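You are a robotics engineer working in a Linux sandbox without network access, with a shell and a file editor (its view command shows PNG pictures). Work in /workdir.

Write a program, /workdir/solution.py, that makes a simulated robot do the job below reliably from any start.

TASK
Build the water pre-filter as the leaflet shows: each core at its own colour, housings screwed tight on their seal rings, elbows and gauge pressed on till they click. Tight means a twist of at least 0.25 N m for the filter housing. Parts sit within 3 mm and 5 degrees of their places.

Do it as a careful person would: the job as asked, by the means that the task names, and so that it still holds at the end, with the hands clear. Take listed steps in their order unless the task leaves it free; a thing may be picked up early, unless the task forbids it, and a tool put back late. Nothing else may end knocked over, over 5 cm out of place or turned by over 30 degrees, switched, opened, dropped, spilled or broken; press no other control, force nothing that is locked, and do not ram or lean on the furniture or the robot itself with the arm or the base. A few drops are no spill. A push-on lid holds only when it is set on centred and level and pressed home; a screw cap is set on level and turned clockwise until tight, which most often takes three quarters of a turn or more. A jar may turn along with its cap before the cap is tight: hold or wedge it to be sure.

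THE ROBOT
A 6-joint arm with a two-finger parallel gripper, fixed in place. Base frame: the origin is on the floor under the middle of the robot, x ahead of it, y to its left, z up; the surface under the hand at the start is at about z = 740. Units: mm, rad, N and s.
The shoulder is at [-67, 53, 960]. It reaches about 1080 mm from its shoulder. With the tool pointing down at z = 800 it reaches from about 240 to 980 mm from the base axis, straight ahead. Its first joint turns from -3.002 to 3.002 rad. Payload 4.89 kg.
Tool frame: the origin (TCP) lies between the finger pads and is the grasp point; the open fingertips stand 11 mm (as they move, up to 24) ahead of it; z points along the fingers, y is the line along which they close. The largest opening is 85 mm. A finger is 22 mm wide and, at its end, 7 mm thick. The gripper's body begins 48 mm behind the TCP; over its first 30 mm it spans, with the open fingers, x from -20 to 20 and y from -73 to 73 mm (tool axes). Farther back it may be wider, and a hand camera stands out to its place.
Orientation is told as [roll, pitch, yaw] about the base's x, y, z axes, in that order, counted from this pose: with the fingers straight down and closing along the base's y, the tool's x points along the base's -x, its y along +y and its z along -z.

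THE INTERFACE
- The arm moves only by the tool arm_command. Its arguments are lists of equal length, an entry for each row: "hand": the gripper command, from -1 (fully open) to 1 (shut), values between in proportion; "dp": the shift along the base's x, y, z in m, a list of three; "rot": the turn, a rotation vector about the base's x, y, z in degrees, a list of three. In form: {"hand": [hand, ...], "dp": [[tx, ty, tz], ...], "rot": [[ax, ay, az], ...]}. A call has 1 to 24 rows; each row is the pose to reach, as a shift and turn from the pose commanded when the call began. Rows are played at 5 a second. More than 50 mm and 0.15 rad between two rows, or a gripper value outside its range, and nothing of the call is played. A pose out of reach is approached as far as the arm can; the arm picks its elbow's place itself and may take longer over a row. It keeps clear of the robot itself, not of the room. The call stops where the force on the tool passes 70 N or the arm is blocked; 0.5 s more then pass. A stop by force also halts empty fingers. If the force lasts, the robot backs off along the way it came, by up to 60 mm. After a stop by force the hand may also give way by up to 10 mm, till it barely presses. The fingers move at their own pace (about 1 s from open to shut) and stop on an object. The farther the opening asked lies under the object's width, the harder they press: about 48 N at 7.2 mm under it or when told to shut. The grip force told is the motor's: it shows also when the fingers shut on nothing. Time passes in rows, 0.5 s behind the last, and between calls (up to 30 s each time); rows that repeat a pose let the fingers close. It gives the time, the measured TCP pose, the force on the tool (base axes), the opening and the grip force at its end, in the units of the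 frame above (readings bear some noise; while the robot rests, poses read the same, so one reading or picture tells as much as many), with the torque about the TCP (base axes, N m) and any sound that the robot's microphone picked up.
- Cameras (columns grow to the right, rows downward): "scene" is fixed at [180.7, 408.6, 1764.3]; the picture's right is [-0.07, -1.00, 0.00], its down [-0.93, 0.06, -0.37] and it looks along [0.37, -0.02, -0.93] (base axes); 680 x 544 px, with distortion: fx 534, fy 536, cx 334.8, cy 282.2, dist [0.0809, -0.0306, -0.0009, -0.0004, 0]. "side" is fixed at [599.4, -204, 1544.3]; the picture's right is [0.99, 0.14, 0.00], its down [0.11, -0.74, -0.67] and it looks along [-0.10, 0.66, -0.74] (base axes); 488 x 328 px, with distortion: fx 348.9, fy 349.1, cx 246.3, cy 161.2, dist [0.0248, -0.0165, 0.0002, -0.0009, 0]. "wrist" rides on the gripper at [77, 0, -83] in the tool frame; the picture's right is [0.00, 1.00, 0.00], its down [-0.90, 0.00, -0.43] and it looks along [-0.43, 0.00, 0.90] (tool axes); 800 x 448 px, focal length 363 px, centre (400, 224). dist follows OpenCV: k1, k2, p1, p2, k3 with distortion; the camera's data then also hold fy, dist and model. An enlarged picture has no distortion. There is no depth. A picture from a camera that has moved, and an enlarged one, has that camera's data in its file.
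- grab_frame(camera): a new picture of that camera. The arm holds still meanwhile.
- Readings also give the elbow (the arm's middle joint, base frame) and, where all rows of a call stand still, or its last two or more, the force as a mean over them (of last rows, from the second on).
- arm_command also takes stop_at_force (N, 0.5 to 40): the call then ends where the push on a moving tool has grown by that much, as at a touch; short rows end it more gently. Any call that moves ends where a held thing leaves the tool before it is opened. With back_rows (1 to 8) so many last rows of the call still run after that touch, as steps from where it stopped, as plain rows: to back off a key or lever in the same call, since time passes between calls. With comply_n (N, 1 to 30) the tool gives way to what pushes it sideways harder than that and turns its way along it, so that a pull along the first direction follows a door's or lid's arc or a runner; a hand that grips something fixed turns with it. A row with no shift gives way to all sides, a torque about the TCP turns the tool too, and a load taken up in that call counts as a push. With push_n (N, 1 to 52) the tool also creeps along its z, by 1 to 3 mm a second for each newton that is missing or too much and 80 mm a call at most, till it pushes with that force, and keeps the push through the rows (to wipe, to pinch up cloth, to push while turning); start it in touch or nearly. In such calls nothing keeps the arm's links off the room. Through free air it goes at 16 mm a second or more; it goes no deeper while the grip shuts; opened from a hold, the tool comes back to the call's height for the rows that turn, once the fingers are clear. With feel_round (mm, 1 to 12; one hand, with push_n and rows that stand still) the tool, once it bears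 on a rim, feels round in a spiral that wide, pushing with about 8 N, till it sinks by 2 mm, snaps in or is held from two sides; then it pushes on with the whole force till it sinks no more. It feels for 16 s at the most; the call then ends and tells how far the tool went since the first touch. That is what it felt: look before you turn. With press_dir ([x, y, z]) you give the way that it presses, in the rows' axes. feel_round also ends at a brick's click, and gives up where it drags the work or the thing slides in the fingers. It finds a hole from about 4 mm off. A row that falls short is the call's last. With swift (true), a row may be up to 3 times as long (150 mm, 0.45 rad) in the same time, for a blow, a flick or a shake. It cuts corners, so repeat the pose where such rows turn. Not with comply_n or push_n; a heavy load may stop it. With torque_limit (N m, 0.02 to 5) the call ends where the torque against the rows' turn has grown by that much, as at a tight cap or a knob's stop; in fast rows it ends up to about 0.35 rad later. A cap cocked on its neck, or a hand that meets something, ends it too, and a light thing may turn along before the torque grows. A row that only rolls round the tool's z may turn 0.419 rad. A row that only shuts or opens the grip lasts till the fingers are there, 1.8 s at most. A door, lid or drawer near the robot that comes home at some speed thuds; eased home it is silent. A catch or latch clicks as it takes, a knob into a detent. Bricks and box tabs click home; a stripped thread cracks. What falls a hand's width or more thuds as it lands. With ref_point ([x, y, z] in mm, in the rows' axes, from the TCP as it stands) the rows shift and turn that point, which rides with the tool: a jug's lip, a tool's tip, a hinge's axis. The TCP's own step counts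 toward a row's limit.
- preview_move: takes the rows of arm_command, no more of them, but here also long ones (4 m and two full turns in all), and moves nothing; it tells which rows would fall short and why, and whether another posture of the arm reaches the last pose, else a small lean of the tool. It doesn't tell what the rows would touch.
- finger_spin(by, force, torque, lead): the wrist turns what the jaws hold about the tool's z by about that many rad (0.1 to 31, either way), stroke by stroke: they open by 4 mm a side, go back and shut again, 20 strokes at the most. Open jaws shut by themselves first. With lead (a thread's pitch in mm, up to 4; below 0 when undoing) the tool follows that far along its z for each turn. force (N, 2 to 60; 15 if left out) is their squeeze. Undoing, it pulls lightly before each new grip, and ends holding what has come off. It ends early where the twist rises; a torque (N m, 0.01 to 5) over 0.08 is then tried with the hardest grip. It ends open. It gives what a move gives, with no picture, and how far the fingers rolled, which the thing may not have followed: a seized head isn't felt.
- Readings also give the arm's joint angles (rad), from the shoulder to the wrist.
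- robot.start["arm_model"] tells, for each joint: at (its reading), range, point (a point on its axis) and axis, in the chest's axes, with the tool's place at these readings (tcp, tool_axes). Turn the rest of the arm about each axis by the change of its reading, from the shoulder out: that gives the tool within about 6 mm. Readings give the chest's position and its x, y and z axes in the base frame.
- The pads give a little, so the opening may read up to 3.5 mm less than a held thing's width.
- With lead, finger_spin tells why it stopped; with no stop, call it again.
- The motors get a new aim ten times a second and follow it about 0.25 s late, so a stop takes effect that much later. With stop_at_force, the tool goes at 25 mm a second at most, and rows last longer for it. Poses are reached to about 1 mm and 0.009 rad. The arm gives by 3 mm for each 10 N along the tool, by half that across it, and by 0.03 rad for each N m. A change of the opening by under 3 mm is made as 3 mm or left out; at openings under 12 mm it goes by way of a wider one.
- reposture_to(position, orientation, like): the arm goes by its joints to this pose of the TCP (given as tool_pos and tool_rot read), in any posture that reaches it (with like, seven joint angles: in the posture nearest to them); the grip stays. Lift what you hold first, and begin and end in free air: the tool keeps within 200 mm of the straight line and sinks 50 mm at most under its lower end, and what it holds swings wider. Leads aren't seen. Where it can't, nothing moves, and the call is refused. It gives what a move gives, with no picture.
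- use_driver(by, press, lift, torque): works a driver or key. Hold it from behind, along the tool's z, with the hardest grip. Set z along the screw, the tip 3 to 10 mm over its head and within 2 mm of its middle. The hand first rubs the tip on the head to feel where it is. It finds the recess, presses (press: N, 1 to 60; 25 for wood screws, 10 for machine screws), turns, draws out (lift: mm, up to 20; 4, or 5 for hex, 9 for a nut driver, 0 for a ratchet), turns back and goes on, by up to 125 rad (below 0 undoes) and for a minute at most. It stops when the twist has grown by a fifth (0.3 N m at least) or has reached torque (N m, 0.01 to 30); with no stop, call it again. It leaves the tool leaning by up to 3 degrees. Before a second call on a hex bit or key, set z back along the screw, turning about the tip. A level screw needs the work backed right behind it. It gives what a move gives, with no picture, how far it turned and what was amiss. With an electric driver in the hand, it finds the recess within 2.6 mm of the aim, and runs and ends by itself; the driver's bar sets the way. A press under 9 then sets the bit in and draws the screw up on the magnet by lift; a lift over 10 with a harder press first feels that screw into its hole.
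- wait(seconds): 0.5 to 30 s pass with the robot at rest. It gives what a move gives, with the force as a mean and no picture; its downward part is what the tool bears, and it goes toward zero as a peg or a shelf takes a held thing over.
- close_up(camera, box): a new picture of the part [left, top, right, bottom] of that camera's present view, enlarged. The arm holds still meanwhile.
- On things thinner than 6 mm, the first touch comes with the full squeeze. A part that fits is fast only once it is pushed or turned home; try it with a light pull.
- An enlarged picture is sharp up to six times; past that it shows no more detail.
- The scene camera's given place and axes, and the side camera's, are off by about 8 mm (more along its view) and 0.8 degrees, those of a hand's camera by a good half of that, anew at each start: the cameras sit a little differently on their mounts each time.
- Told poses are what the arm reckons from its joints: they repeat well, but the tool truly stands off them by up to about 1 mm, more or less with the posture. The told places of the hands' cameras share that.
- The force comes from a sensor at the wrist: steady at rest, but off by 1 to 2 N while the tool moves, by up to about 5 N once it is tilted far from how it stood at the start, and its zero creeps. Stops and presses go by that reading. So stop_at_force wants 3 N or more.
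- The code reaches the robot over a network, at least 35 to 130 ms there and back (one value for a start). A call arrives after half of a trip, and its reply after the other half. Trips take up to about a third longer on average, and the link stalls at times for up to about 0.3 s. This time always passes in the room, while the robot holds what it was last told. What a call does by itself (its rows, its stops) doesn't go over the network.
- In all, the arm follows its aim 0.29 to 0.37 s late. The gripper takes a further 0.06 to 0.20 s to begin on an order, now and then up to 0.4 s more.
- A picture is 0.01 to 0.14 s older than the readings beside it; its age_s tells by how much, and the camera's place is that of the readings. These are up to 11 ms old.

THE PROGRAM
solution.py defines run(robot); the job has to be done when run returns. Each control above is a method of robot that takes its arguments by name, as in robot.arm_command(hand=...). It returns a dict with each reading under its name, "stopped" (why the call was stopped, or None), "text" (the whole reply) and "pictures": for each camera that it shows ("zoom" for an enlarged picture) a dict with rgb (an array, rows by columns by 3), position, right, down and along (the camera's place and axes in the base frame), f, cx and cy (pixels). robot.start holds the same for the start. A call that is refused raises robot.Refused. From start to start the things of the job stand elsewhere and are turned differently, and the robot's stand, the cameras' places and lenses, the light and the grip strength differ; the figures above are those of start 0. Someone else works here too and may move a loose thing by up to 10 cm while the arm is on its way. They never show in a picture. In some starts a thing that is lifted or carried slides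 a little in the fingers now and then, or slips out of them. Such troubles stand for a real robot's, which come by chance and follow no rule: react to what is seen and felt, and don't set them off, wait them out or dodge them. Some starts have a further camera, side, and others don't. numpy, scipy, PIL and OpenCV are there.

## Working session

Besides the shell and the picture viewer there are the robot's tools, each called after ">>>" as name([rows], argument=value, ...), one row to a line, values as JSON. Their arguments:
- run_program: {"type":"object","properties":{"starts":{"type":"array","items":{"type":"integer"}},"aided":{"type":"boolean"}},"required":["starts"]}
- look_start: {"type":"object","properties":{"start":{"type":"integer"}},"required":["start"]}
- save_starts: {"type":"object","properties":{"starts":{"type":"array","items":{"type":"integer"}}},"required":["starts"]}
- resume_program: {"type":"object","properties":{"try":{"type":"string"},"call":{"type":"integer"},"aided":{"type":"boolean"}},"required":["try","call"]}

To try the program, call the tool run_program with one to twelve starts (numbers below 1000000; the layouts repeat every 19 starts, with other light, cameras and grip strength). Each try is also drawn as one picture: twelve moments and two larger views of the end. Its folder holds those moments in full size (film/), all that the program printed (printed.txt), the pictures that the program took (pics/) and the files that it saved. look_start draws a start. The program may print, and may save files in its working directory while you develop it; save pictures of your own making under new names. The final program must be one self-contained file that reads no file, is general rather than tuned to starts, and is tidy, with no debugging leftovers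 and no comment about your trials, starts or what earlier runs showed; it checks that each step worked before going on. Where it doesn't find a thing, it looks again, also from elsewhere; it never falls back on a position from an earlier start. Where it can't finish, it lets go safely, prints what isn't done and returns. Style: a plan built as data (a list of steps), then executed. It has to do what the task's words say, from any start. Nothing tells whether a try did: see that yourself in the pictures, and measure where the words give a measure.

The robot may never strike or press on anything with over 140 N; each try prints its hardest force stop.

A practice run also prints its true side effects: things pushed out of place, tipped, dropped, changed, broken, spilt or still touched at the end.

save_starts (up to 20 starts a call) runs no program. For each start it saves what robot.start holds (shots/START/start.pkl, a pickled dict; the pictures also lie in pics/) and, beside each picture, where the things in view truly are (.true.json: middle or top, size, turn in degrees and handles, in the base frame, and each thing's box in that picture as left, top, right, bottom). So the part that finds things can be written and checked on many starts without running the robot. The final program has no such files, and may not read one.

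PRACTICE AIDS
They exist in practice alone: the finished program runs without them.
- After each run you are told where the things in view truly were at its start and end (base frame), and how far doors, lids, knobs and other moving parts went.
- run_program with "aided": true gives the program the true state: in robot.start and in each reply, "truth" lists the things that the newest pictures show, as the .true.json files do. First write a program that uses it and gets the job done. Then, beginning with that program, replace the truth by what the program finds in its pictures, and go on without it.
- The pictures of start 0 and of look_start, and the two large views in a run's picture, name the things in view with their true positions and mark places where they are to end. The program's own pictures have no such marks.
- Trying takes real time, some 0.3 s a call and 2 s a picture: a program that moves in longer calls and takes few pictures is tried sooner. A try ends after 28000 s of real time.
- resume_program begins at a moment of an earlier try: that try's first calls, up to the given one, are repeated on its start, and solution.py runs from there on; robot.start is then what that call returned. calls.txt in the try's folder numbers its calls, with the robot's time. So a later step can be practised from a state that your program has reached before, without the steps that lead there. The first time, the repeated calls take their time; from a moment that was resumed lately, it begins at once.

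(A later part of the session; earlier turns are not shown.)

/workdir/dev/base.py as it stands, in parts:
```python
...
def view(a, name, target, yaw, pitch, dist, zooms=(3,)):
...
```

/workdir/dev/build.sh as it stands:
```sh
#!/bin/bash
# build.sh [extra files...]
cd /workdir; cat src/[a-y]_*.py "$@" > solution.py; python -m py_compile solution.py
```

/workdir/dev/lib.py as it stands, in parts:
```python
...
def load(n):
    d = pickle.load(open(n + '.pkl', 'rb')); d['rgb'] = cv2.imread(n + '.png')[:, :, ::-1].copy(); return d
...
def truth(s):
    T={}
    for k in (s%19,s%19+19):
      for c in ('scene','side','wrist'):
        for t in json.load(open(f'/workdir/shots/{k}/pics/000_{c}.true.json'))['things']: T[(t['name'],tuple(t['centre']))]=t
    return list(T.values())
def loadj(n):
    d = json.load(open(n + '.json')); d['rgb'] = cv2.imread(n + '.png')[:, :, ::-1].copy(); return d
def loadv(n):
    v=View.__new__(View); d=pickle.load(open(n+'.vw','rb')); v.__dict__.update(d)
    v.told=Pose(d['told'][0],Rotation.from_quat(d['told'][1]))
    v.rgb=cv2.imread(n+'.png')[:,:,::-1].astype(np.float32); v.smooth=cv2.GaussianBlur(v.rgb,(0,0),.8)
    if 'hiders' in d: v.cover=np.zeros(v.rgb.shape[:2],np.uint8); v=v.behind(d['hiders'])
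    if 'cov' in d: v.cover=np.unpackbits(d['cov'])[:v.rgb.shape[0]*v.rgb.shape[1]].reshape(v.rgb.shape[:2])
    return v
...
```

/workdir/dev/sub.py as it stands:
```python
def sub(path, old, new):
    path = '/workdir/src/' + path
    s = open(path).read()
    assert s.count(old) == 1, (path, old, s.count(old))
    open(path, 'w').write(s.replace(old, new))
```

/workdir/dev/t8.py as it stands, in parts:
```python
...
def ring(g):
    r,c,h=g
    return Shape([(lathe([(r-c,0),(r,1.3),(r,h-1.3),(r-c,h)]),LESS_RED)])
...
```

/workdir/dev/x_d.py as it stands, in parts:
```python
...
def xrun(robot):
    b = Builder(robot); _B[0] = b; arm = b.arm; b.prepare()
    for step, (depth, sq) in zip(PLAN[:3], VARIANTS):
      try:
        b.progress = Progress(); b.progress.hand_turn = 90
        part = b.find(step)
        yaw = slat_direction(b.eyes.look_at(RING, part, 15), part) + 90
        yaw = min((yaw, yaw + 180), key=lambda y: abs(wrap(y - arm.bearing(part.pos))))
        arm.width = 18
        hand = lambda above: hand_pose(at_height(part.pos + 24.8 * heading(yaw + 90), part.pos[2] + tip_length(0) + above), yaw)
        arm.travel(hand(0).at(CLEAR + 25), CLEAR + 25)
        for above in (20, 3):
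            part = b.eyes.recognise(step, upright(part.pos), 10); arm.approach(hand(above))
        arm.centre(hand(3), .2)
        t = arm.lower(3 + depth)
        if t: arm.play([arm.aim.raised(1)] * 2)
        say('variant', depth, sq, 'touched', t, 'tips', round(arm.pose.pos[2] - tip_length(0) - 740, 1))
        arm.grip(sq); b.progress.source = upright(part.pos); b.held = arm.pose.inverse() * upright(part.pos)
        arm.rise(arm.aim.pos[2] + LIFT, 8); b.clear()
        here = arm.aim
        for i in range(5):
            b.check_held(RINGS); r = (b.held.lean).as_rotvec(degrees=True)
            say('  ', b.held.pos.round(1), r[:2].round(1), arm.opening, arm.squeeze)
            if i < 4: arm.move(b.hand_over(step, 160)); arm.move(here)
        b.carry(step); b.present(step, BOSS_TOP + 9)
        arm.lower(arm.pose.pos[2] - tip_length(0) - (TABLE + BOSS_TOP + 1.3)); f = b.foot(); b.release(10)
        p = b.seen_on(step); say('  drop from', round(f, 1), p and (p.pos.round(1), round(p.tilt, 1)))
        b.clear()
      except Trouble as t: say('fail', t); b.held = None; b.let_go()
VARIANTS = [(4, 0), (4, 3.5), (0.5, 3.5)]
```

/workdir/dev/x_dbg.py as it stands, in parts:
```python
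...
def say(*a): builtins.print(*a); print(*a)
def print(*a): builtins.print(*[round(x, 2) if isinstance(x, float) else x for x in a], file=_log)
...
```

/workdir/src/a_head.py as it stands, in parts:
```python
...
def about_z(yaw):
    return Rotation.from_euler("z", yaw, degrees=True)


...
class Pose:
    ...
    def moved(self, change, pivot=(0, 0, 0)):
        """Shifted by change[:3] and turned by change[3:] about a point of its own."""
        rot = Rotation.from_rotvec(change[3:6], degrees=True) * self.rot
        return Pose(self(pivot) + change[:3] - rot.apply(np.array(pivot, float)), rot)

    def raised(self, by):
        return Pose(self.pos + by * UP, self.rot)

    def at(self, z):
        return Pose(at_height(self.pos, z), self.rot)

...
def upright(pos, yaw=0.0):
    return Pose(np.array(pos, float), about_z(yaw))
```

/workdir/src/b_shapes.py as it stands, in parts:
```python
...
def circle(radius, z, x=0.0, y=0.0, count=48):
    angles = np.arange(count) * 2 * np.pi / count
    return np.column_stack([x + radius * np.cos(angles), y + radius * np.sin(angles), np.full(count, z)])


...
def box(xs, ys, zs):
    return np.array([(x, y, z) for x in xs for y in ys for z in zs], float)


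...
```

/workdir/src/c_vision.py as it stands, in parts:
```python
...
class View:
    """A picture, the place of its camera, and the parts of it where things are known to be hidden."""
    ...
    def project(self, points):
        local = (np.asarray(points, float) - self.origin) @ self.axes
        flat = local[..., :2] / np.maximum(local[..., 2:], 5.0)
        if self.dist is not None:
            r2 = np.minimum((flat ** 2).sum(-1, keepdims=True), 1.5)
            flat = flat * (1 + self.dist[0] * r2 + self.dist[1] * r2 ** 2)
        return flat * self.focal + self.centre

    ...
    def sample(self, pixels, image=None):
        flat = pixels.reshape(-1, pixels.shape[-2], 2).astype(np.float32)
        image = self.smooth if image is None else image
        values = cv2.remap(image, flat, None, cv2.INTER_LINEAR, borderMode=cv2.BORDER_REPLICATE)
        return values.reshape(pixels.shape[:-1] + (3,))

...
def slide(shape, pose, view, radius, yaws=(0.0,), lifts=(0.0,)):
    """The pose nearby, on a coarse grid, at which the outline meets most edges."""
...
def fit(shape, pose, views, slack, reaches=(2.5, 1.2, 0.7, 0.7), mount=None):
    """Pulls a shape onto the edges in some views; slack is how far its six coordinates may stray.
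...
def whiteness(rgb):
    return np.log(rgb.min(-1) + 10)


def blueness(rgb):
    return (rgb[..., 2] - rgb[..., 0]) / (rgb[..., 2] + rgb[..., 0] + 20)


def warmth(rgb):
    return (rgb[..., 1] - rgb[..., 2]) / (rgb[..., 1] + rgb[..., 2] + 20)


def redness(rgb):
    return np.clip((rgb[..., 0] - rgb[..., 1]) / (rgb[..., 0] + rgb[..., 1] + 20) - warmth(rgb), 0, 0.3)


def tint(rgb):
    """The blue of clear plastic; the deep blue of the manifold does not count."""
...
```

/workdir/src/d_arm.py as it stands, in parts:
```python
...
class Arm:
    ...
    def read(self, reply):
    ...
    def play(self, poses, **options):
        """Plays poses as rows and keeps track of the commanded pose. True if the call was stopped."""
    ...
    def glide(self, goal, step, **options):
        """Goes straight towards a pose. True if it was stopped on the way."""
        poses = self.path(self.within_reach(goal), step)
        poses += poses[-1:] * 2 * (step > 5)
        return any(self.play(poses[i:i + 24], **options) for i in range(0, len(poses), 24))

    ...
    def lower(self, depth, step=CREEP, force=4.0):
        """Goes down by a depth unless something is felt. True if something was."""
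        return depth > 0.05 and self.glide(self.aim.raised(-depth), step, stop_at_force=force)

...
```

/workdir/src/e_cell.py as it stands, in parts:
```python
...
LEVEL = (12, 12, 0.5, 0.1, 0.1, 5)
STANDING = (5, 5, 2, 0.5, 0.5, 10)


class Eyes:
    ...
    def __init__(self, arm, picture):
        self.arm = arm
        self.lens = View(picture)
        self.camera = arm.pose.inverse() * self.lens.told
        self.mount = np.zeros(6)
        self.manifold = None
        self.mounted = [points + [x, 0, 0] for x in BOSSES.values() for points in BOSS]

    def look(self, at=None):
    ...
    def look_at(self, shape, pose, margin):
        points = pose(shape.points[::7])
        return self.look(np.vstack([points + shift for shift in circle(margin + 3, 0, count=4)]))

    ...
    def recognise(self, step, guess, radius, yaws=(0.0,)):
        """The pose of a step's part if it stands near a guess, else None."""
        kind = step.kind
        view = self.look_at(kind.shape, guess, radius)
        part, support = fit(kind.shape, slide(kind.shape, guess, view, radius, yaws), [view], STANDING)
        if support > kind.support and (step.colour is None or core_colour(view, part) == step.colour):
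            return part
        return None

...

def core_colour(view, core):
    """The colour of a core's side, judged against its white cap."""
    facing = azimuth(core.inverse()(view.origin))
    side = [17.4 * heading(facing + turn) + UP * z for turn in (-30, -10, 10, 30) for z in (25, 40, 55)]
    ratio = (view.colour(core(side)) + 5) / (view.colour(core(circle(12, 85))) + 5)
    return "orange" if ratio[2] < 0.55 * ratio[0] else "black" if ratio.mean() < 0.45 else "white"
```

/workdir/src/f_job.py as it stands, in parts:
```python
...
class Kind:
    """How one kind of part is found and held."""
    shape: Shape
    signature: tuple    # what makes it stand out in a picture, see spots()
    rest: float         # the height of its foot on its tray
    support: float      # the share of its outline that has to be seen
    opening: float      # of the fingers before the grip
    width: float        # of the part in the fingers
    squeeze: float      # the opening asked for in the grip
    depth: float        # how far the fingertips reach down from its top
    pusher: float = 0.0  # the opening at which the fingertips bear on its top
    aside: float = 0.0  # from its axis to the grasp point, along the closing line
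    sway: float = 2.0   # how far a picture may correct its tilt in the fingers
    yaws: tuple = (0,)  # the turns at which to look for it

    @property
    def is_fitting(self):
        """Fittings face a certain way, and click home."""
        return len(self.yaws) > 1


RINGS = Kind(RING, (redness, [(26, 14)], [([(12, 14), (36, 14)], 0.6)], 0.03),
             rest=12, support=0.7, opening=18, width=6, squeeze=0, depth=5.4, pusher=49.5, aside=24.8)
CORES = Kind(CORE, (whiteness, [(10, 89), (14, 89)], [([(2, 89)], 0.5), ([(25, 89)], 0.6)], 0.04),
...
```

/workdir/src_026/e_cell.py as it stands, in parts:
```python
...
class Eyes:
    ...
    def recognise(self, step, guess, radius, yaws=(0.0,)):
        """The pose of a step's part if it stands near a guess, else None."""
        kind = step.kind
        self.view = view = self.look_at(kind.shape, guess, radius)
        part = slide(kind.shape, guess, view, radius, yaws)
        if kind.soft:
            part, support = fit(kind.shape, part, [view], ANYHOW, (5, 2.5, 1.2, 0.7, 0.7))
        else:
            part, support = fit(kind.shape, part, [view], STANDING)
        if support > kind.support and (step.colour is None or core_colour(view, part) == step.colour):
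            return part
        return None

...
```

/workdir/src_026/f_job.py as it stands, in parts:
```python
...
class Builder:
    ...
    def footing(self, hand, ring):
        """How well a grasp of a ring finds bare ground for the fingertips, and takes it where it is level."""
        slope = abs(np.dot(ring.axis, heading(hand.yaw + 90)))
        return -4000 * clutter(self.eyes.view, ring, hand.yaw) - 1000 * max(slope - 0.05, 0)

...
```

>>> run_program(starts=[39,51])

```text
start 39: the program ran to its end; ended at 239 s after 123 calls; force stops 0; side effects: none; picture: runs/029_start39/film.png
truly, at the start (base frame, mm): filter manifold middle [542.0, 538.0, 774.0], turned 15.0 degrees; seal ring middle [178.0, 775.0, 754.0], turned -51.0 degrees; white filter core middle [272.0, 850.0, 786.0], turned -51.0 degrees; seal ring middle [225.0, 717.0, 754.0], turned -51.0 degrees; orange filter core middle [319.0, 792.0, 786.0], turned -51.0 degrees; seal ring middle [272.0, 658.0, 754.0], turned -51.0 degrees; black filter core middle [366.0, 733.0, 786.0], turned -51.0 degrees; filter housing middle [714.0, 382.0, 794.0], turned -45.0 degrees; filter housing middle [820.0, 382.0, 794.0], turned -45.0 degrees; filter housing middle [820.0, 276.0, 794.0], turned -45.0 degrees; elbow fitting middle [717.0, 258.0, 761.0], turned -45.0 degrees; elbow fitting middle [760.0, 215.0, 761.0], turned -45.0 degrees; pressure gauge middle [666.0, 313.0, 762.0], turned -45.0 degrees
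truly, at the end (base frame, mm): filter manifold middle [542.0, 538.0, 774.0], turned 15.0 degrees; seal ring middle [262.0, 573.0, 750.0], turned -85.0 degrees; white filter core middle [272.0, 850.0, 786.0], turned -51.0 degrees; seal ring middle [540.0, 549.0, 776.0], turned 15.0 degrees; orange filter core middle [319.0, 792.0, 786.0], turned -51.0 degrees; seal ring middle [677.0, 496.0, 754.0], turned -113.0 degrees; black filter core middle [366.0, 733.0, 786.0], turned -51.0 degrees; filter housing middle [714.0, 382.0, 794.0], turned -45.0 degrees; filter housing middle [820.0, 382.0, 794.0], turned -45.0 degrees; filter housing middle [820.0, 276.0, 794.0], turned -45.0 degrees; elbow fitting middle [717.0, 258.0, 761.0], turned -45.0 degrees; elbow fitting middle [760.0, 215.0, 761.0], turned -45.0 degrees; pressure gauge middle [666.0, 313.0, 762.0], turned -45.0 degrees; filter core tray middle [303.0, 779.0, 748.0], turned -51.0 degrees
variant 4 0 touched True tips 12.9
   [ -0.5 -25.8 -24.9] [-0.8 -0.4] 6.1 58.1
fail the part is not in the fingers
variant 4 3.5 touched True tips 12.7
   [ -0.4 -25.9 -25. ] [-0.8 -0.5] 6.1 58.2
   [ -0.4 -26.  -25. ] [-1.1 -0.5] 6.1 58.1
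   [ -0.4 -26.  -24.9] [-1.1 -0.5] 6.1 58.4
   [ -0.4 -26.  -24.9] [-1.1 -0.5] 6.1 58.1
   [ -0.5 -25.9 -24.8] [-1.1 -0.5] 6.1 58.3
  drop from 47.9 (array([ 0.9, -0.4, -0. ]), 1.2)
variant 0.5 3.5 touched False tips 11.7
   [ -0.2 -26.  -24.3] [-1.  -0.6] 6.1 58.1
   [ -0.1 -26.  -24.3] [-1.2 -0.6] 6.1 58.5
   [ -0.1 -26.  -24.4] [-1.3 -0.6] 6.1 58.0
fail the part is not in the fingers

start 51: the program ran to its end; ended at 324 s after 166 calls; force stops 0; side effects: none; picture: runs/029_start51/film.png
truly, at the start (base frame, mm): filter manifold middle [505.0, 644.0, 774.0], turned -34.0 degrees; seal ring middle [119.0, 852.0, 754.0], turned -53.0 degrees; white filter core middle [215.0, 924.0, 786.0], turned -53.0 degrees; seal ring middle [165.0, 792.0, 754.0], turned -53.0 degrees; orange filter core middle [260.0, 865.0, 786.0], turned -53.0 degrees; seal ring middle [210.0, 732.0, 754.0], turned -53.0 degrees; black filter core middle [305.0, 805.0, 786.0], turned -53.0 degrees; filter housing middle [643.0, 453.0, 794.0], turned -45.0 degrees; filter housing middle [750.0, 453.0, 794.0], turned -45.0 degrees; filter housing middle [750.0, 346.0, 794.0], turned -45.0 degrees; elbow fitting middle [647.0, 329.0, 761.0], turned -45.0 degrees; elbow fitting middle [689.0, 286.0, 761.0], turned -45.0 degrees; pressure gauge middle [595.0, 383.0, 762.0], turned -45.0 degrees; filter housing tray middle [714.0, 417.0, 748.0], turned -45.0 degrees
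truly, at the end (base frame, mm): filter manifold middle [505.0, 644.0, 774.0], turned -34.0 degrees; seal ring middle [442.0, 699.0, 776.0], turned -41.0 degrees; white filter core middle [215.0, 924.0, 786.0], turned -53.0 degrees; seal ring middle [511.0, 653.0, 776.0], turned -37.0 degrees; orange filter core middle [260.0, 865.0, 786.0], turned -53.0 degrees; seal ring middle [578.0, 607.0, 776.0], turned -17.0 degrees; black filter core middle [305.0, 805.0, 786.0], turned -53.0 degrees; filter housing middle [643.0, 453.0, 794.0], turned -45.0 degrees; filter housing middle [750.0, 453.0, 794.0], turned -45.0 degrees; filter housing middle [750.0, 346.0, 794.0], turned -45.0 degrees; elbow fitting middle [647.0, 329.0, 761.0], turned -45.0 degrees; elbow fitting middle [689.0, 286.0, 761.0], turned -45.0 degrees; pressure gauge middle [595.0, 383.0, 762.0], turned -45.0 degrees; pre-filter leaflet middle [679.0, 820.0, 873.0], turned -45.0 degrees; filter housing tray middle [714.0, 417.0, 748.0], turned -45.0 degrees; filter core tray middle [244.0, 853.0, 748.0], turned -53.0 degrees
variant 4 0 touched False tips 8.3
   [  0.  -25.3 -20.5] [-0.1  0.3] 6.1 51.2
   [  0.1 -25.3 -20.6] [-0.1  0.3] 6.1 50.6
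   [  0.1 -25.3 -20.6] [-0.1  0.1] 6.1 51.1
   [  0.1 -25.3 -20.6] [-0.   0.2] 6.1 51.0
   [  0.2 -25.  -19.7] [-0.1  0.1] 6.1 50.5
  drop from 53.6 (array([-0.8, -0.3,  0.5]), 1.1)
variant 4 3.5 touched True tips 12.9
   [  0.3 -25.3 -25. ] [-0.8  0.1] 6.1 50.9
   [  0.5 -25.4 -25.3] [-1.  0.] 6.1 50.9
   [  0.5 -25.4 -25.3] [-1.1  0. ] 6.1 51.5
   [  0.5 -25.4 -25.3] [-1.1 -0. ] 6.1 51.7
   [  0.5 -25.4 -25.3] [-1.1  0. ] 6.1 51.6
  drop from 46.0 (array([0.1, 0.4, 0.5]), 1.1)
variant 0.5 3.5 touched False tips 11.6
   [ -0.1 -25.2 -23.7] [-0.6  0.3] 6.1 51.0
   [ -0.  -25.4 -23.9] [-1.   0.3] 6.1 51.1
   [  0.1 -25.5 -24.2] [-1.4  0.3] 6.1 51.8
   [  0.2 -25.6 -24.4] [-1.7  0.2] 6.1 50.9
   [  0.1 -25.1 -24.5] [-1.6  0.3] 6.1 51.5
  drop from 48.1 (array([-1. , -0.1,  0.4]), 1.2)
```

```bash
cd /workdir && grep -v "^   f" runs/029_start39/log.txt | cut -c1-190 | grep -B2 -A1 "left the"; grep -h "left the" runs/0[12]*/log.txt | wc -l; grep -c "left the" runs/0[12]*/log.txt | grep -v ":0"; ls runs/029_start39/film
```

```text
  held [ -0.53 -25.84 -24.92] [ -0.36  -0.86 -39.23] op 6.1 58.1
   [ -0.5 -25.8 -24.9] [-0.8 -0.4] 6.1 58.1
  # 33 stopped in row 11: the held thing left the tool; the commanded pose is heard thud [367.4, 587.9, 924.8] F [-0.3, 0.0, 0.3] op 0.0
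!! TROUBLE ('the part is not in the fingers',) call 35
--
  held [ -0.12 -26.02 -24.36] [ -0.65  -1.21 -38.11] op 6.1 58.0
   [ -0.1 -26.  -24.4] [-1.3 -0.6] 6.1 58.0
  # 119 stopped in row 14: the held thing left the tool; the commanded pose is heard None [593.2, 562.1, 924.7] F [-0.6, 0.2, 1.1] op 3.8
!! TROUBLE ('the part is not in the fingers',) call 121
12
runs/020_start40/log.txt:1
runs/020_start52/log.txt:1
runs/024_start39/log.txt:1
runs/024_start49/log.txt:2
runs/024_start51/log.txt:4
runs/028_start39/log.txt:1
runs/029_start39/log.txt:2
00_0s.png
01_22s.png
02_37s.png
03_52s.png
04_71s.png
05_92s.png
06_104s.png
07_127s.png
08_154s.png
09_186s.png
10_207s.png
11_239s.png
```

View /workdir/runs/029_start39/film.png

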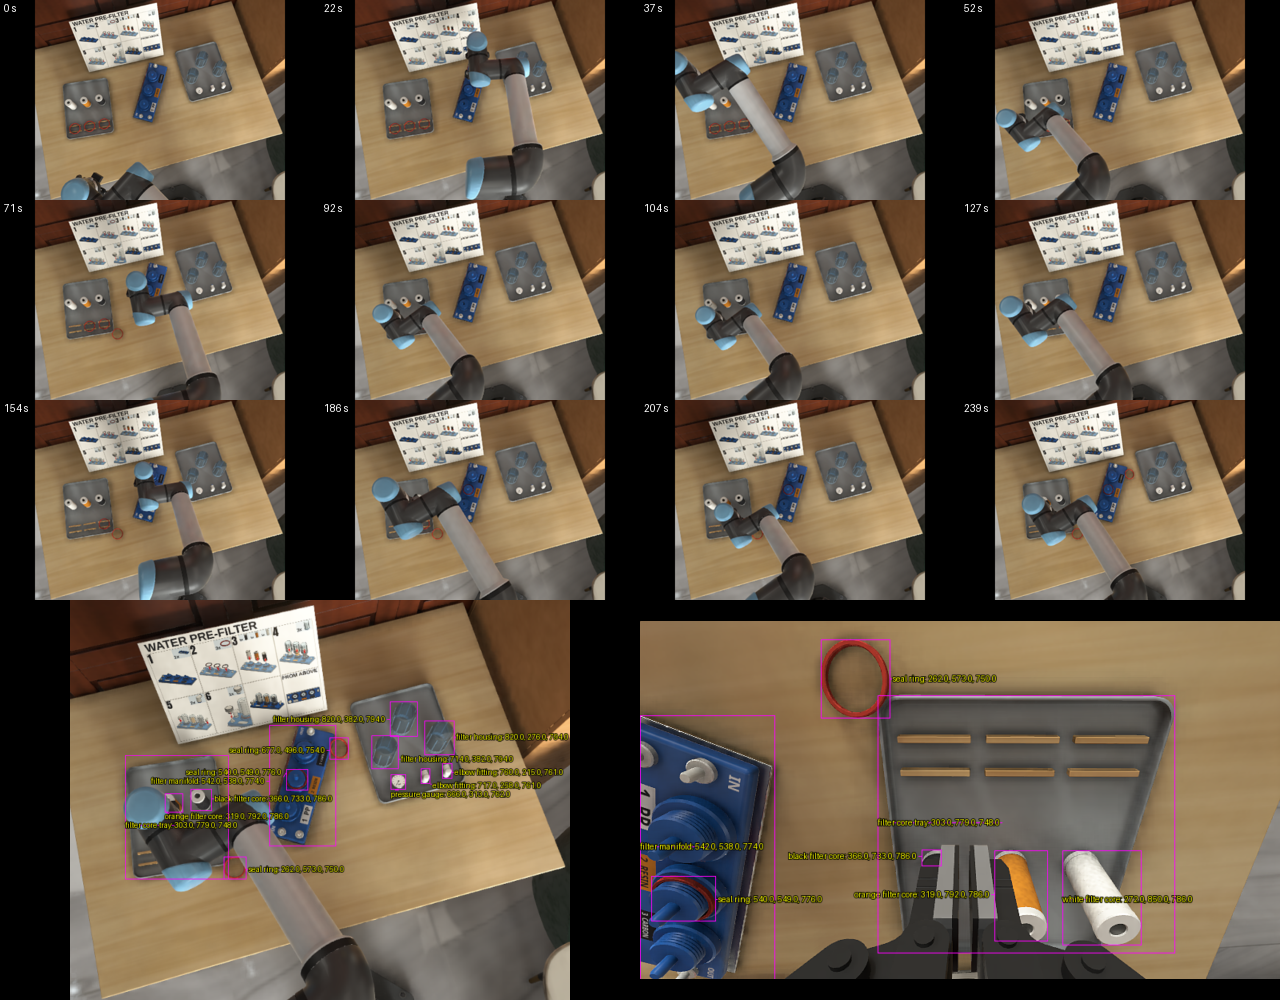

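```bash
cd /workdir && python - <<'EOF'
s = open('dev/x_d.py').read()
s = s.replace('''        t = arm.lower(3 + depth)
        if t: arm.play([arm.aim.raised(1)] * 2)
''', '''        top = arm.aim
        for dx in (0, 1, -1, 2, -2):
            arm.glide(Pose(top((dx, 0, 0)), top.rot), 2.)
            t = arm.lower(3 + depth)
            if not t: break
            say('  touch at', dx, arm.reply['ft_torque'])
            arm.play([arm.aim.at(top.pos[2])] * 2)
''').replace('range(5)', 'range(9)').replace('i < 4', 'i < 8').replace('[(4, 0), (4, 3.5), (0.5, 3.5)]', '[(5, 0), (5, 0), (5, 0)]').replace('BOSS_TOP + 9', 'BOSS_TOP + 12')
open('dev/x_d.py', 'w').write(s)
EOF
dev/build.sh dev/x_dbg.py dev/x_d.py
```

```text
(no output)
```

>>> run_program(starts=[39])

```text
start 39: the program ran to its end; ended at 366 s after 188 calls; force stops 0; side effects: none; picture: runs/030_start39/film.png
truly, at the start (base frame, mm): filter manifold middle [542.0, 538.0, 774.0], turned 15.0 degrees; seal ring middle [178.0, 775.0, 754.0], turned -51.0 degrees; white filter core middle [272.0, 850.0, 786.0], turned -51.0 degrees; seal ring middle [225.0, 717.0, 754.0], turned -51.0 degrees; orange filter core middle [319.0, 792.0, 786.0], turned -51.0 degrees; seal ring middle [272.0, 658.0, 754.0], turned -51.0 degrees; black filter core middle [366.0, 733.0, 786.0], turned -51.0 degrees; filter housing middle [714.0, 382.0, 794.0], turned -45.0 degrees; filter housing middle [820.0, 382.0, 794.0], turned -45.0 degrees; filter housing middle [820.0, 276.0, 794.0], turned -45.0 degrees; elbow fitting middle [717.0, 258.0, 761.0], turned -45.0 degrees; elbow fitting middle [760.0, 215.0, 761.0], turned -45.0 degrees; pressure gauge middle [666.0, 313.0, 762.0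], turned -45.0 degrees
truly, at the end (base frame, mm): filter manifold middle [542.0, 538.0, 774.0], turned 15.0 degrees; seal ring middle [177.0, 788.0, 753.0], turned -59.0 degrees; white filter core middle [272.0, 850.0, 786.0], turned -51.0 degrees; seal ring middle [539.0, 549.0, 776.0], turned 30.0 degrees; orange filter core middle [319.0, 792.0, 786.0], turned -51.0 degrees; seal ring middle [619.0, 569.0, 776.0], turned 7.0 degrees; black filter core middle [366.0, 733.0, 786.0], turned -51.0 degrees; filter housing middle [714.0, 382.0, 794.0], turned -45.0 degrees; filter housing middle [820.0, 382.0, 794.0], turned -45.0 degrees; filter housing middle [820.0, 276.0, 794.0], turned -45.0 degrees; elbow fitting middle [717.0, 258.0, 761.0], turned -45.0 degrees; elbow fitting middle [760.0, 215.0, 761.0], turned -45.0 degrees; pressure gauge middle [666.0, 313.0, 762.0], turned -45.0 degrees; pre-filter leaflet middle [688.0, 799.0, 873.0], turned -46.0 degrees; filter housing tray middle [785.0, 346.0, 748.0], turned -45.0 degrees; filter core tray middle [303.0, 779.0, 748.0], turned -51.0 degrees
  touch at 0 [-0.06, -0.01, 0.0]
  touch at 1 [0.02, -0.05, 0.0]
  touch at -1 [0.11, -0.13, -0.01]
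  touch at 2 [-0.1, 0.05, -0.01]
  touch at -2 [-0.1, 0.0, 0.0]
variant 5 0 touched True tips 14.0
fail the part is not in the fingers
  touch at 0 [0.05, 0.0, 0.02]
variant 5 0 touched False tips 6.4
   [ -0.9 -26.2 -19.3] [-0.4  0. ] 6.1 57.9
   [ -0.8 -26.3 -19.4] [-0.7  0. ] 6.1 57.7
   [ -0.8 -26.3 -19.5] [-0.7  0.1] 6.1 58.1
   [ -0.8 -26.3 -19.5] [-0.8  0.1] 6.1 58.4
   [ -0.8 -26.3 -19.5] [-0.8  0.1] 6.1 58.0
   [ -0.8 -26.3 -19.4] [-0.6  0.1] 6.1 57.5
   [ -0.8 -26.3 -19.5] [-0.7  0.1] 6.1 57.5
   [ -0.8 -26.3 -19.5] [-0.7  0.1] 6.1 57.3
   [ -0.8 -26.3 -19.5] [-0.7  0.1] 6.1 57.8
  drop from 54.4 (array([ 0.1,  0.2, -0.2]), 1.1)
  touch at 0 [-0.11, -0.09, 0.01]
  touch at 1 [0.02, -0.08, -0.01]
  touch at -1 [0.06, 0.01, 0.01]
variant 5 0 touched False tips 6.5
   [ -0.8 -26.1 -19.3] [-0.3  0.3] 6.1 58.1
   [ -0.8 -26.2 -19.4] [-0.4  0.3] 6.1 57.7
   [ -0.8 -26.1 -19.4] [-0.3  0.3] 6.1 58.1
   [ -0.8 -26.2 -19.5] [-0.4  0.3] 6.1 57.8
   [ -0.3 -26.1 -18.3] [-0.9  0.2] 6.1 57.6
   [ -0.3 -26.1 -18.2] [-0.9  0.3] 6.1 57.3
   [ -0.3 -26.1 -18.3] [-1.   0.2] 6.1 58.1
   [ -0.3 -26.1 -18.3] [-0.9  0.2] 6.1 57.6
   [ -0.4 -26.  -18.1] [-0.8  0.3] 6.1 57.3
  drop from 55.6 (array([ 0.2, -0.5, -0. ]), 1.1)
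```

```bash
cd /workdir && rm -rf src && cp -r src_025 src && python - <<'EOF'
exec(open('/workdir/dev/sub.py').read())
sub('c_vision.py', '''def redness(rgb):
    return np.clip((rgb[..., 0] - rgb[..., 1]) / (rgb[..., 0] + rgb[..., 1] + 20) - warmth(rgb), 0, 0.3)
''', '''def redness(rgb):
    """The red of the seal rings, spread a little so that a leaning one still covers a circle."""
    red = (rgb[..., 0] - rgb[..., 1]) / (rgb[..., 0] + rgb[..., 1] + 20) - warmth(rgb)
    return maximum_filter(np.clip(red, 0, 0.3), 3)
''')
sub('e_cell.py', '''STANDING = (5, 5, 2, 0.5, 0.5, 10)
''', '''STANDING = (5, 5, 2, 0.5, 0.5, 10)
LEANING = (12, 12, 12, 10, 10, 10)
''')
sub('e_cell.py', '''        self.manifold = None
''', '''        self.manifold = None
        self.view = None    # the picture in which a part was last looked for
''')
sub('e_cell.py', '''        view = self.look_at(kind.shape, guess, radius)
        part, support = fit(kind.shape, slide(kind.shape, guess, view, radius, yaws), [view], STANDING)
''', '''        self.view = view = self.look_at(kind.shape, guess, radius)
        part, support = locate(kind, guess, view, radius, yaws)
''')
sub('e_cell.py', '''def core_colour(view, core):''', '''def locate(kind, guess, view, radius, yaws):
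    """The pose of a part near a guess, and the share of its outline that is seen."""
    if not kind.may_lean:
        return fit(kind.shape, slide(kind.shape, guess, view, radius, yaws), [view], STANDING)
    start = slide(kind.shape, guess, view, radius)
    best = fit(kind.shape, start, [view], LEANING, (5, 2.5, 1.2, 0.7, 0.7))
    for lean in circle(20, 0, count=6):
        if best[1] < 0.9:
            start = slide(kind.shape, upright(guess.pos).moved(np.append(np.zeros(3), lean)), view, radius + 8)
            best = max(best, fit(kind.shape, start, [view], LEANING, (5, 2.5, 1.2, 0.7, 0.7)), key=lambda found: found[1])
    return best


def clutter(view, ring, direction):
    """How much other than bare ground lies where the fingers come down on one side of a ring."""
    under = box(range(12, 60, 2), range(-24, 25, 2), [0])
    under = under[abs(np.linalg.norm(under, axis=1) - 26) > 5]
    weights = np.exp(-((under[:, 0] - 36) / 20) ** 4 - (under[:, 1] / 18) ** 4)
    ground, under = (view.sample(view.project(ring.pos + points))
                     for points in (circle(37, 0), about_z(direction).apply(under)))
    tinted = abs(blueness(under) - np.median(blueness(ground)))
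    shaded = abs(whiteness(under) - np.median(whiteness(ground)))
    return np.average(np.maximum(tinted - 0.04, 0) + 0.2 * np.maximum(shaded - 0.15, 0), weights=weights)


def core_colour(view, core):''')
sub('f_job.py', '''    yaws: tuple = (0,)  # the turns at which to look for it
''', '''    yaws: tuple = (0,)  # the turns at which to look for it
    may_lean: bool = False
''')
sub('f_job.py', '''[([(12, 14), (36, 14)], 0.6)], 0.03),
             rest=12, support=0.7, opening=18, width=6, squeeze=0, depth=3.4, pusher=49.5, aside=24.8)''',
'''[([(12, 14), (38, 14)], 0.6)], 0.03),
             rest=12, support=0.7, opening=15, width=6, squeeze=0, depth=3.4, pusher=49.5, may_lean=True)''')
EOF
cat > dev/t18.py <<'EOF'
exec(open('/workdir/dev/lib.py').read())
for run in sorted(glob.glob('runs/024_*') + glob.glob('runs/028_*')):
    s = int(run.split('start')[1]); T = truth(s); ty = [t['yaw'] for t in T if t['name'] == 'seal ring'][0]
    for f in sorted(glob.glob(run + '/f*_RING.vw'))[:14]:
        e = pickle.load(open(f, 'rb'))['extra']
        if e[5][0] != 5: continue
        v = loadv(f[:-3]); P = Pose(e[2], Rotation.from_quat(e[3]))
        if v.origin[2] < 1100: continue
        A = np.arange(-180, 180, 5); c = np.array([clutter(v, P, ty + 90 + a) for a in A])
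        print(s, f[-12:-8], 'best', A[c.argmin()], ' '.join('%2d' % (1000 * x) for x in c[::3]))
EOF
python dev/t18.py; ls runs/028_start39/pics | head -80 | tr '\n' ' '
```

```text
39 f006 best -155 32 22 20 26 57 86 107 75 52 31 32 30 30 26 22 21 37 58 74 65 50 37 36 36
39 f016 best 175 22 29 53 72 73 76 92 71 46 24 24 23 25 23 24 24 35 31 40 33 34 22 24 22
39 f020 best 10 35 27 25 31 46 66 73 65 44 28 19 17 16 16 18 19 34 33 41 34 36 25 31 36
42 f006 best 10 40 27 19 21 38 59 74 62 41 24 19 18 19 16 17 22 52 79 99 68 42 22 31 42
42 f021 best 25 38 27 21 26 53 80 100 76 47 24 23 21 22 20 20 22 41 60 72 62 49 36 35 39
49 f006 best 15 34 24 19 22 48 78 113 82 51 23 21 19 18 17 17 21 37 57 70 60 44 31 30 37
49 f023 best -20 42 35 29 31 55 87 129 99 62 29 22 20 22 25 26 26 42 41 46 38 40 27 29 38
50 f006 best 15 33 24 22 27 53 83 107 80 52 25 22 19 18 18 21 22 54 84 117 83 55 26 30 36
50 f016 best 15 32 24 23 29 47 69 80 70 47 29 19 16 16 15 18 19 35 35 42 32 33 27 32 34
51 f006 best -150 34 24 18 21 43 74 106 79 51 25 26 26 27 24 22 23 40 61 78 69 54 37 34 38
51 f012 best 15 42 32 24 28 58 90 121 89 57 27 22 19 19 18 20 22 39 38 44 37 38 25 30 42
51 f015 best -25 95 172 212 173 101 39 11  6  4  2  0  0  0  3  6  8 13 11  7  5  3  0  0 19
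51 f017 best -165 18 16 19 35 82 137 189 140 90 42 24 20 19 20 24 37 58 64 80 65 60 34 23 21
51 f020 best 0 100 84 54 26 27 46 60 70 64 54 44 26 15 23 26 24 21 33 43 47 26 33 62 88
53 f006 best -25 22 21 24 28 49 77 103 82 51 23 19 18 21 25 28 36 53 73 84 74 56 37 25 22
53 f016 best 0 22 21 23 27 52 85 113 83 53 25 21 17 16 17 20 22 38 37 45 34 35 23 21 21
39 f006 best -155 31 21 19 25 54 83 106 76 51 31 31 30 29 23 20 20 36 55 73 64 49 36 36 36
39 f010 best 10 38 28 24 29 55 84 112 84 55 27 24 20 18 18 21 23 38 35 43 35 37 24 30 39
49 f006 best 25 33 23 19 22 47 77 112 82 51 24 21 20 19 17 17 22 37 57 70 60 44 31 30 36
49 f016 best 15 30 21 18 21 48 76 102 74 48 22 19 18 18 17 18 20 34 31 35 28 32 21 26 32
51 f006 best -150 33 23 18 20 37 68 102 80 51 25 25 24 26 23 21 23 41 63 79 70 55 38 35 37
51 f016 best 15 37 26 20 20 42 71 99 74 46 22 21 19 20 18 20 22 38 35 40 30 33 21 28 37
000_scene.json 000_scene.png 000_side.json 000_side.png 000_wrist.json 000_wrist.png 003_wrist.json 003_wrist.png 006_wrist.json 006_wrist.png 010_wrist.json 010_wrist.png 013_wrist.json 013_wrist.png 017_wrist.json 017_wrist.png 018_zoom.json 018_zoom.png 020_zoom.json 020_zoom.png 026_zoom.json 026_zoom.png 035_zoom.json 035_zoom.png 043_wrist.json 043_wrist.png 046_wrist.json 046_wrist.png 047_zoom.json 047_zoom.png 049_zoom.json 049_zoom.png 055_zoom.json 055_zoom.png 064_zoom.json 064_zoom.png 066_zoom.json 066_zoom.png 067_wrist.json 067_wrist.png 071_zoom.json 071_zoom.png 072_wrist.json 072_wrist.png 079_wrist.json 079_wrist.png 080_zoom.json 080_zoom.png 092_wrist.json 092_wrist.png 093_zoom.json 093_zoom.png 098_wrist.json 098_wrist.png 099_wrist.json 099_wrist.png 100_zoom.json 100_zoom.png 101_wrist.json 101_wrist.png 102_zoom.json 102_zoom.png 111_wrist.json 111_wrist.png 112_zoom.json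 112_zoom.png 116_wrist.json 116_wrist.png 117_wrist.json 117_wrist.png 118_zoom.json 118_zoom.png 119_wrist.json 119_wrist.png 120_zoom.json 120_zoom.png 129_wrist.json 129_wrist.png 130_zoom.json 130_zoom.png 
```

```bash
cd /workdir && python - <<'EOF'
import re
s = open('src/e_cell.py').read()
i, j = s.index('def clutter'), s.index('def core_colour')
s = s[:i] + '''def footing(view, ring, direction):
    """How well one side of a ring suits the fingers: bare ground beyond it, and the slats under it running across."""
    def standing_out(points):
        blue = blueness(view.sample(view.project(ring.pos + about_z(direction).apply(points))))
        return np.maximum(abs(blue - ground) - 0.04, 0).mean()

    ground = np.median(blueness(view.sample(view.project(ring.pos + circle(37, 0)))))
    slats = box((-16, -14, 14, 16), range(-15, 16, 3), [0])
    return standing_out(slats) - 4 * standing_out(box(range(32, 58, 2), range(-16, 17, 4), [0]))


''' + s[j:]
open('src/e_cell.py', 'w').write(s)
EOF
sed -i 's/clutter(v/-footing(v/' dev/t18.py; python dev/t18.py
```

```text
39 f006 best -5 -201 -185 -102 -58 190 293 385 232 140 -59 -104 -196 -256 -196 -104 -70 86 206 242 234 102 -22 -48 -126
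39 f016 best 0 -245 -136 61 120 186 224 311 206 118 -64 -103 -191 -250 -189 -101 -66 57 45 124 52 66 -63 -95 -185
39 f020 best 0 -203 -179 -105 -36 90 207 235 232 105 -11 -100 -177 -232 -180 -105 -65 70 57 129 45 56 -54 -58 -140
42 f006 best 0 -124 -126 -90 -52 82 195 244 232 104 -21 -90 -167 -224 -163 -90 -47 163 256 356 199 119 -43 -30 -38
42 f021 best 0 -137 -129 -94 -44 164 244 351 224 129 -52 -95 -180 -239 -176 -94 -60 87 189 212 202 88 -19 -43 -57
49 f006 best -5 -163 -149 -99 -44 145 259 427 276 154 -49 -96 -184 -250 -187 -99 -36 93 218 235 217 102 -14 -45 -72
49 f023 best 0 -152 -155 -115 -46 142 222 425 275 146 -66 -122 -201 -250 -207 -123 -78 72 58 103 45 78 -52 -92 -123
50 f006 best 0 -189 -187 -105 -52 138 207 373 208 118 -57 -105 -188 -247 -188 -105 -63 124 237 401 236 135 -56 -52 -116
50 f016 best 0 -195 -178 -99 -42 88 204 241 228 107 -13 -100 -176 -230 -178 -99 -58 73 52 127 40 58 -46 -49 -132
51 f006 best 0 -152 -134 -92 -45 108 230 356 261 143 -47 -92 -176 -245 -177 -92 -57 77 193 248 244 123 -1 -36 -54
51 f012 best 5 -135 -128 -102 -48 156 253 384 255 141 -52 -97 -179 -241 -184 -102 -62 75 65 122 53 70 -55 -43 -58
51 f015 best -90 403 765 997 833 479 152 -21 -15 -17 -20 -18 -16 -19 -15 -16 -16 -7 -9 -21 -15 -17 -20 -18 28
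51 f017 best -180 -248 -183 -108 -43 187 338 562 329 214 -32 -108 -183 -248 -183 -108 -50 74 66 214 84 84 -57 -108 -179
51 f020 best -130 440 348 158 -4 -21 87 185 181 153 126 129 38  0 34 38 11 -18 68 88 113 -8 72 249 395
53 f006 best -180 -247 -182 -102 -45 129 195 372 229 130 -54 -106 -189 -247 -182 -102 -21 95 208 227 213 98 -18 -106 -189
53 f016 best -180 -249 -186 -105 -56 129 215 380 208 117 -62 -109 -192 -249 -186 -105 -65 71 52 136 49 63 -58 -109 -192
39 f006 best 0 -197 -186 -102 -58 177 278 387 234 144 -57 -103 -190 -253 -191 -103 -69 76 194 239 229 100 -23 -48 -116
39 f010 best -5 -185 -181 -108 -47 155 227 380 253 135 -59 -107 -190 -245 -192 -111 -69 71 55 139 51 67 -61 -59 -119
49 f006 best 0 -173 -158 -101 -46 144 258 428 276 154 -48 -96 -182 -252 -191 -101 -37 93 221 237 217 104 -11 -45 -76
49 f016 best 5 -192 -186 -103 -56 159 249 365 220 140 -53 -99 -184 -252 -194 -103 -63 74 74 97 41 64 -56 -48 -108
51 f006 best 0 -160 -140 -93 -45 74 212 339 262 146 -47 -92 -175 -246 -178 -93 -57 76 195 249 245 124 -1 -35 -55
51 f016 best 0 -156 -142 -94 -54 95 193 326 204 116 -53 -94 -175 -246 -179 -94 -58 87 86 112 54 65 -52 -39 -62
```

```bash
cd /workdir && sed -i 's/box(range(32, 58, 2), range(-16, 17, 4)/box(range(32, 70, 2), range(-16, 17, 4)/' src/e_cell.py && cat > dev/t18.py <<'EOF'
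exec(open('/workdir/dev/lib.py').read())
for run in sorted(glob.glob('runs/024_*') + glob.glob('runs/028_*') + glob.glob('runs/020_*')):
    s = int(run.split('start')[1]); T = truth(s); ty = [t['yaw'] for t in T if t['name'] == 'seal ring'][0]
    W = [(json.load(open(j)), j) for j in sorted(glob.glob(run + '/pics/*_wrist.json'))]
    for f in sorted(glob.glob(run + '/f*_RING.vw'))[:18]:
        e = pickle.load(open(f, 'rb'))['extra']
        if e[5][0] != 5: continue
        v = loadv(f[:-3]); P = Pose(e[2], Rotation.from_quat(e[3]))
        if v.origin[2] < 1100: continue
        j = [j for d, j in W if np.linalg.norm(np.array(d['position']) - v.told.pos) < .3]
        if not j: continue
        w = View(loadj(j[0][:-5])); w.origin, w.axes = v.origin, v.axes
        A = np.arange(-180, 180, 5); c = np.array([-footing(w, P, ty + 90 + a) for a in A])
        print(s, f[-12:-8], 'best', A[c.argmin()], ' '.join('%4d' % (1000 * x) for x in c[::3]))
EOF
python dev/t18.py
```

```text
40 f006 best 0   65  -28  -97   36  227  348  344  318  214   43  -91 -168 -214 -169  -98  -62  168  265  347  253  156   -7   77  122
40 f026 best 0   81   99   66  -17  149  243  351  278  164  -69 -113 -191 -242 -188  -97   58  253  362  371  342  247  146  110   98
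48 f006 best 0  133  144  150  187  289  355  353  320  218   43  -95 -174 -215 -175 -105  -67  161  247  328  230  139   -7   84  132
48 f021 best 0  101  113   72  -11  149  229  326  255  145  -70 -113 -185 -228 -181  -97   59  251  353  368  336  240  144  118  113
52 f006 best 0  102  126   90   -6  136  230  334  258  170  -69 -110 -183 -228 -180  -97   46  218  306  327  321  252  153  120  115
52 f009 best 0  125  108   91  132  232  301  325  325  242   45 -116 -178 -193 -175 -132 -101  138  265  343  247  169  -46   21   96
52 f019 best 0  219   57    9  -52   42   58  135   45    2 -101 -139 -187 -206 -188 -137 -101    7   63  217  310  324  157  271  287
52 f029 best 135  -53  -39  -45  -55  -43   98  288  316  246  250  256  319  341  306  255  258  251  314  304  112  -58  -90  -80  -60
39 f006 best 0   55   77   41  -24  168  275  364  266  148  -70 -112 -191 -238 -191 -107   52  246  344  361  338  238  134  102   79
39 f016 best 0 -164  224  679  725  425  248  262  252  137  -73 -107 -184 -232 -186 -114  -72   29   46  161   64   33  -31  -27 -134
39 f020 best 0   93  104  118  168  283  359  358  321  211   34 -104 -178 -213 -181 -110  -72   36   92  273  224  114  -28   40   82
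39 f030 best -110  471  452  375  224   46   16   40   64   72   98  122  101   85   60   54   83   89  153   93   56   42  226  375  450
42 f006 best 0   13  -97 -104  -47  144  324  375  341  230   46  -91 -165 -208 -171 -104  -65  159  250  329  231  143    0   98  142
42 f021 best 0  103  113   70  -15  144  226  326  252  143  -75 -118 -189 -227 -186 -107   45  231  328  331  302  226  134  109  111
49 f006 best 0   67   83   58  -13  146  258  368  295  187  -75 -117 -189 -234 -191 -113   37  235  347  368  342  240  132   96   84
49 f023 best 0   37   33   -4  -54  140  241  346  274  155  -99 -144 -199 -228 -200 -140 -103    8   63  151   50   33  -65  -10   38
49 f027 best 130   41   66   34    2   93  172  162  105   40   -4  -19  -23  -14   33   91  100  181  167  150  -47  -77 -141  -65   -2
50 f006 best 0  101  111   81  -10  125  209  301  230  133  -73 -118 -191 -226 -187 -110  -74  127  230  337  233  140  -17   66  103
50 f016 best 0  154  165  161  186  280  346  347  334  250   63  -96 -175 -213 -175 -106  -69   33   60  155   49   37   -3   94  148
50 f026 best 0  107  114   80   -6   28   45  150   57   27  -70 -117 -188 -222 -182  -97   53  244  347  364  344  258  148  112  110
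51 f006 best 0   95  112   81    0  145  252  339  258  156  -60 -100 -174 -227 -179  -95   61  259  363  377  366  275  160  128  120
51 f012 best 0  101  109   78   -2  138  236  323  250  157  -61  -99 -165 -216 -176 -104  -67   29   58  153   52   42  -11   77  120
51 f015 best -45 1241 1304 1309 1230  911  339   -7  -10  -10  -12  -12   -1   18   23    2  -10   -9  -10  -12  -10  -10  112  485  946
51 f017 best 0  118  130   87    4  167  298  398  310  207  -57 -110 -181 -223 -176 -115  -60   47   63  196   77   32   -2   94  129
51 f020 best -130  500  442  213    0   16  245  333  316  214   65   70   23   -2   18    9   51  100  154  108  105   14  169  366  477
51 f024 best -120  550  435  206  -15  -46  124  240  232  165  118  110  125  124  113   74  101   72  110   75   28  111  330  475  549
51 f025 best 125 1345 1505 1390 1072  504   89   -7   -7   -8   -7   -4    2   17   20    2   -7   -7   -7   -7   -7   -8   -4  290  868
53 f006 best 0  117  129   75  -18  142  226  322  252  140  -77 -122 -186 -221 -177 -100   44  216  310  330  325  249  145  112  116
53 f016 best 0  106  121   76  -20  148  247  332  239  118  -86 -125 -191 -225 -185 -118  -81   28   59  161   58   34  -26   56  101
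53 f026 best 0  146  147  142  161  254  340  369  378  288   75  -97 -178 -215 -179 -108  -70   37   70  166   55   41   -2   95  147
39 f006 best 0   53   76   40  -27  157  267  364  275  159  -70 -113 -192 -241 -192 -107   53  247  345  360  338  239  132  102   77
39 f010 best 0   50   54   28  -29  147  240  337  266  152  -73 -113 -180 -221 -189 -119  -82   19   49  148   50   37  -28   35   63
49 f006 best 0   69   83   59  -14  134  244  357  289  192  -74 -117 -191 -237 -194 -113   41  234  346  369  344  243  133   96   84
49 f016 best 0   65   77   52  -23  123  230  323  252  161  -74 -116 -187 -237 -194 -117  -82   21   59  154   53   41  -29   44   78
49 f026 best 0  112  127  134  174  277  357  358  330  232   59  -86 -168 -216 -186 -112  -70   19   67  141   51   43  -24   50  104
51 f006 best 0   95  115   84    0  146  251  336  257  156  -60 -100 -172 -229 -178  -93   60  260  365  377  370  280  163  129  122
51 f016 best 0   25  -57 -100  -57  202  276  258  230  131  -61  -95 -166 -229 -177 -101  -63   35   58  158   61   41   -8   83  116
51 f026 best 0  119  135  144  192  302  380  381  353  247   63  -84 -165 -206 -170  -99  -64   34   66  157   50   39   -6   79  118
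```

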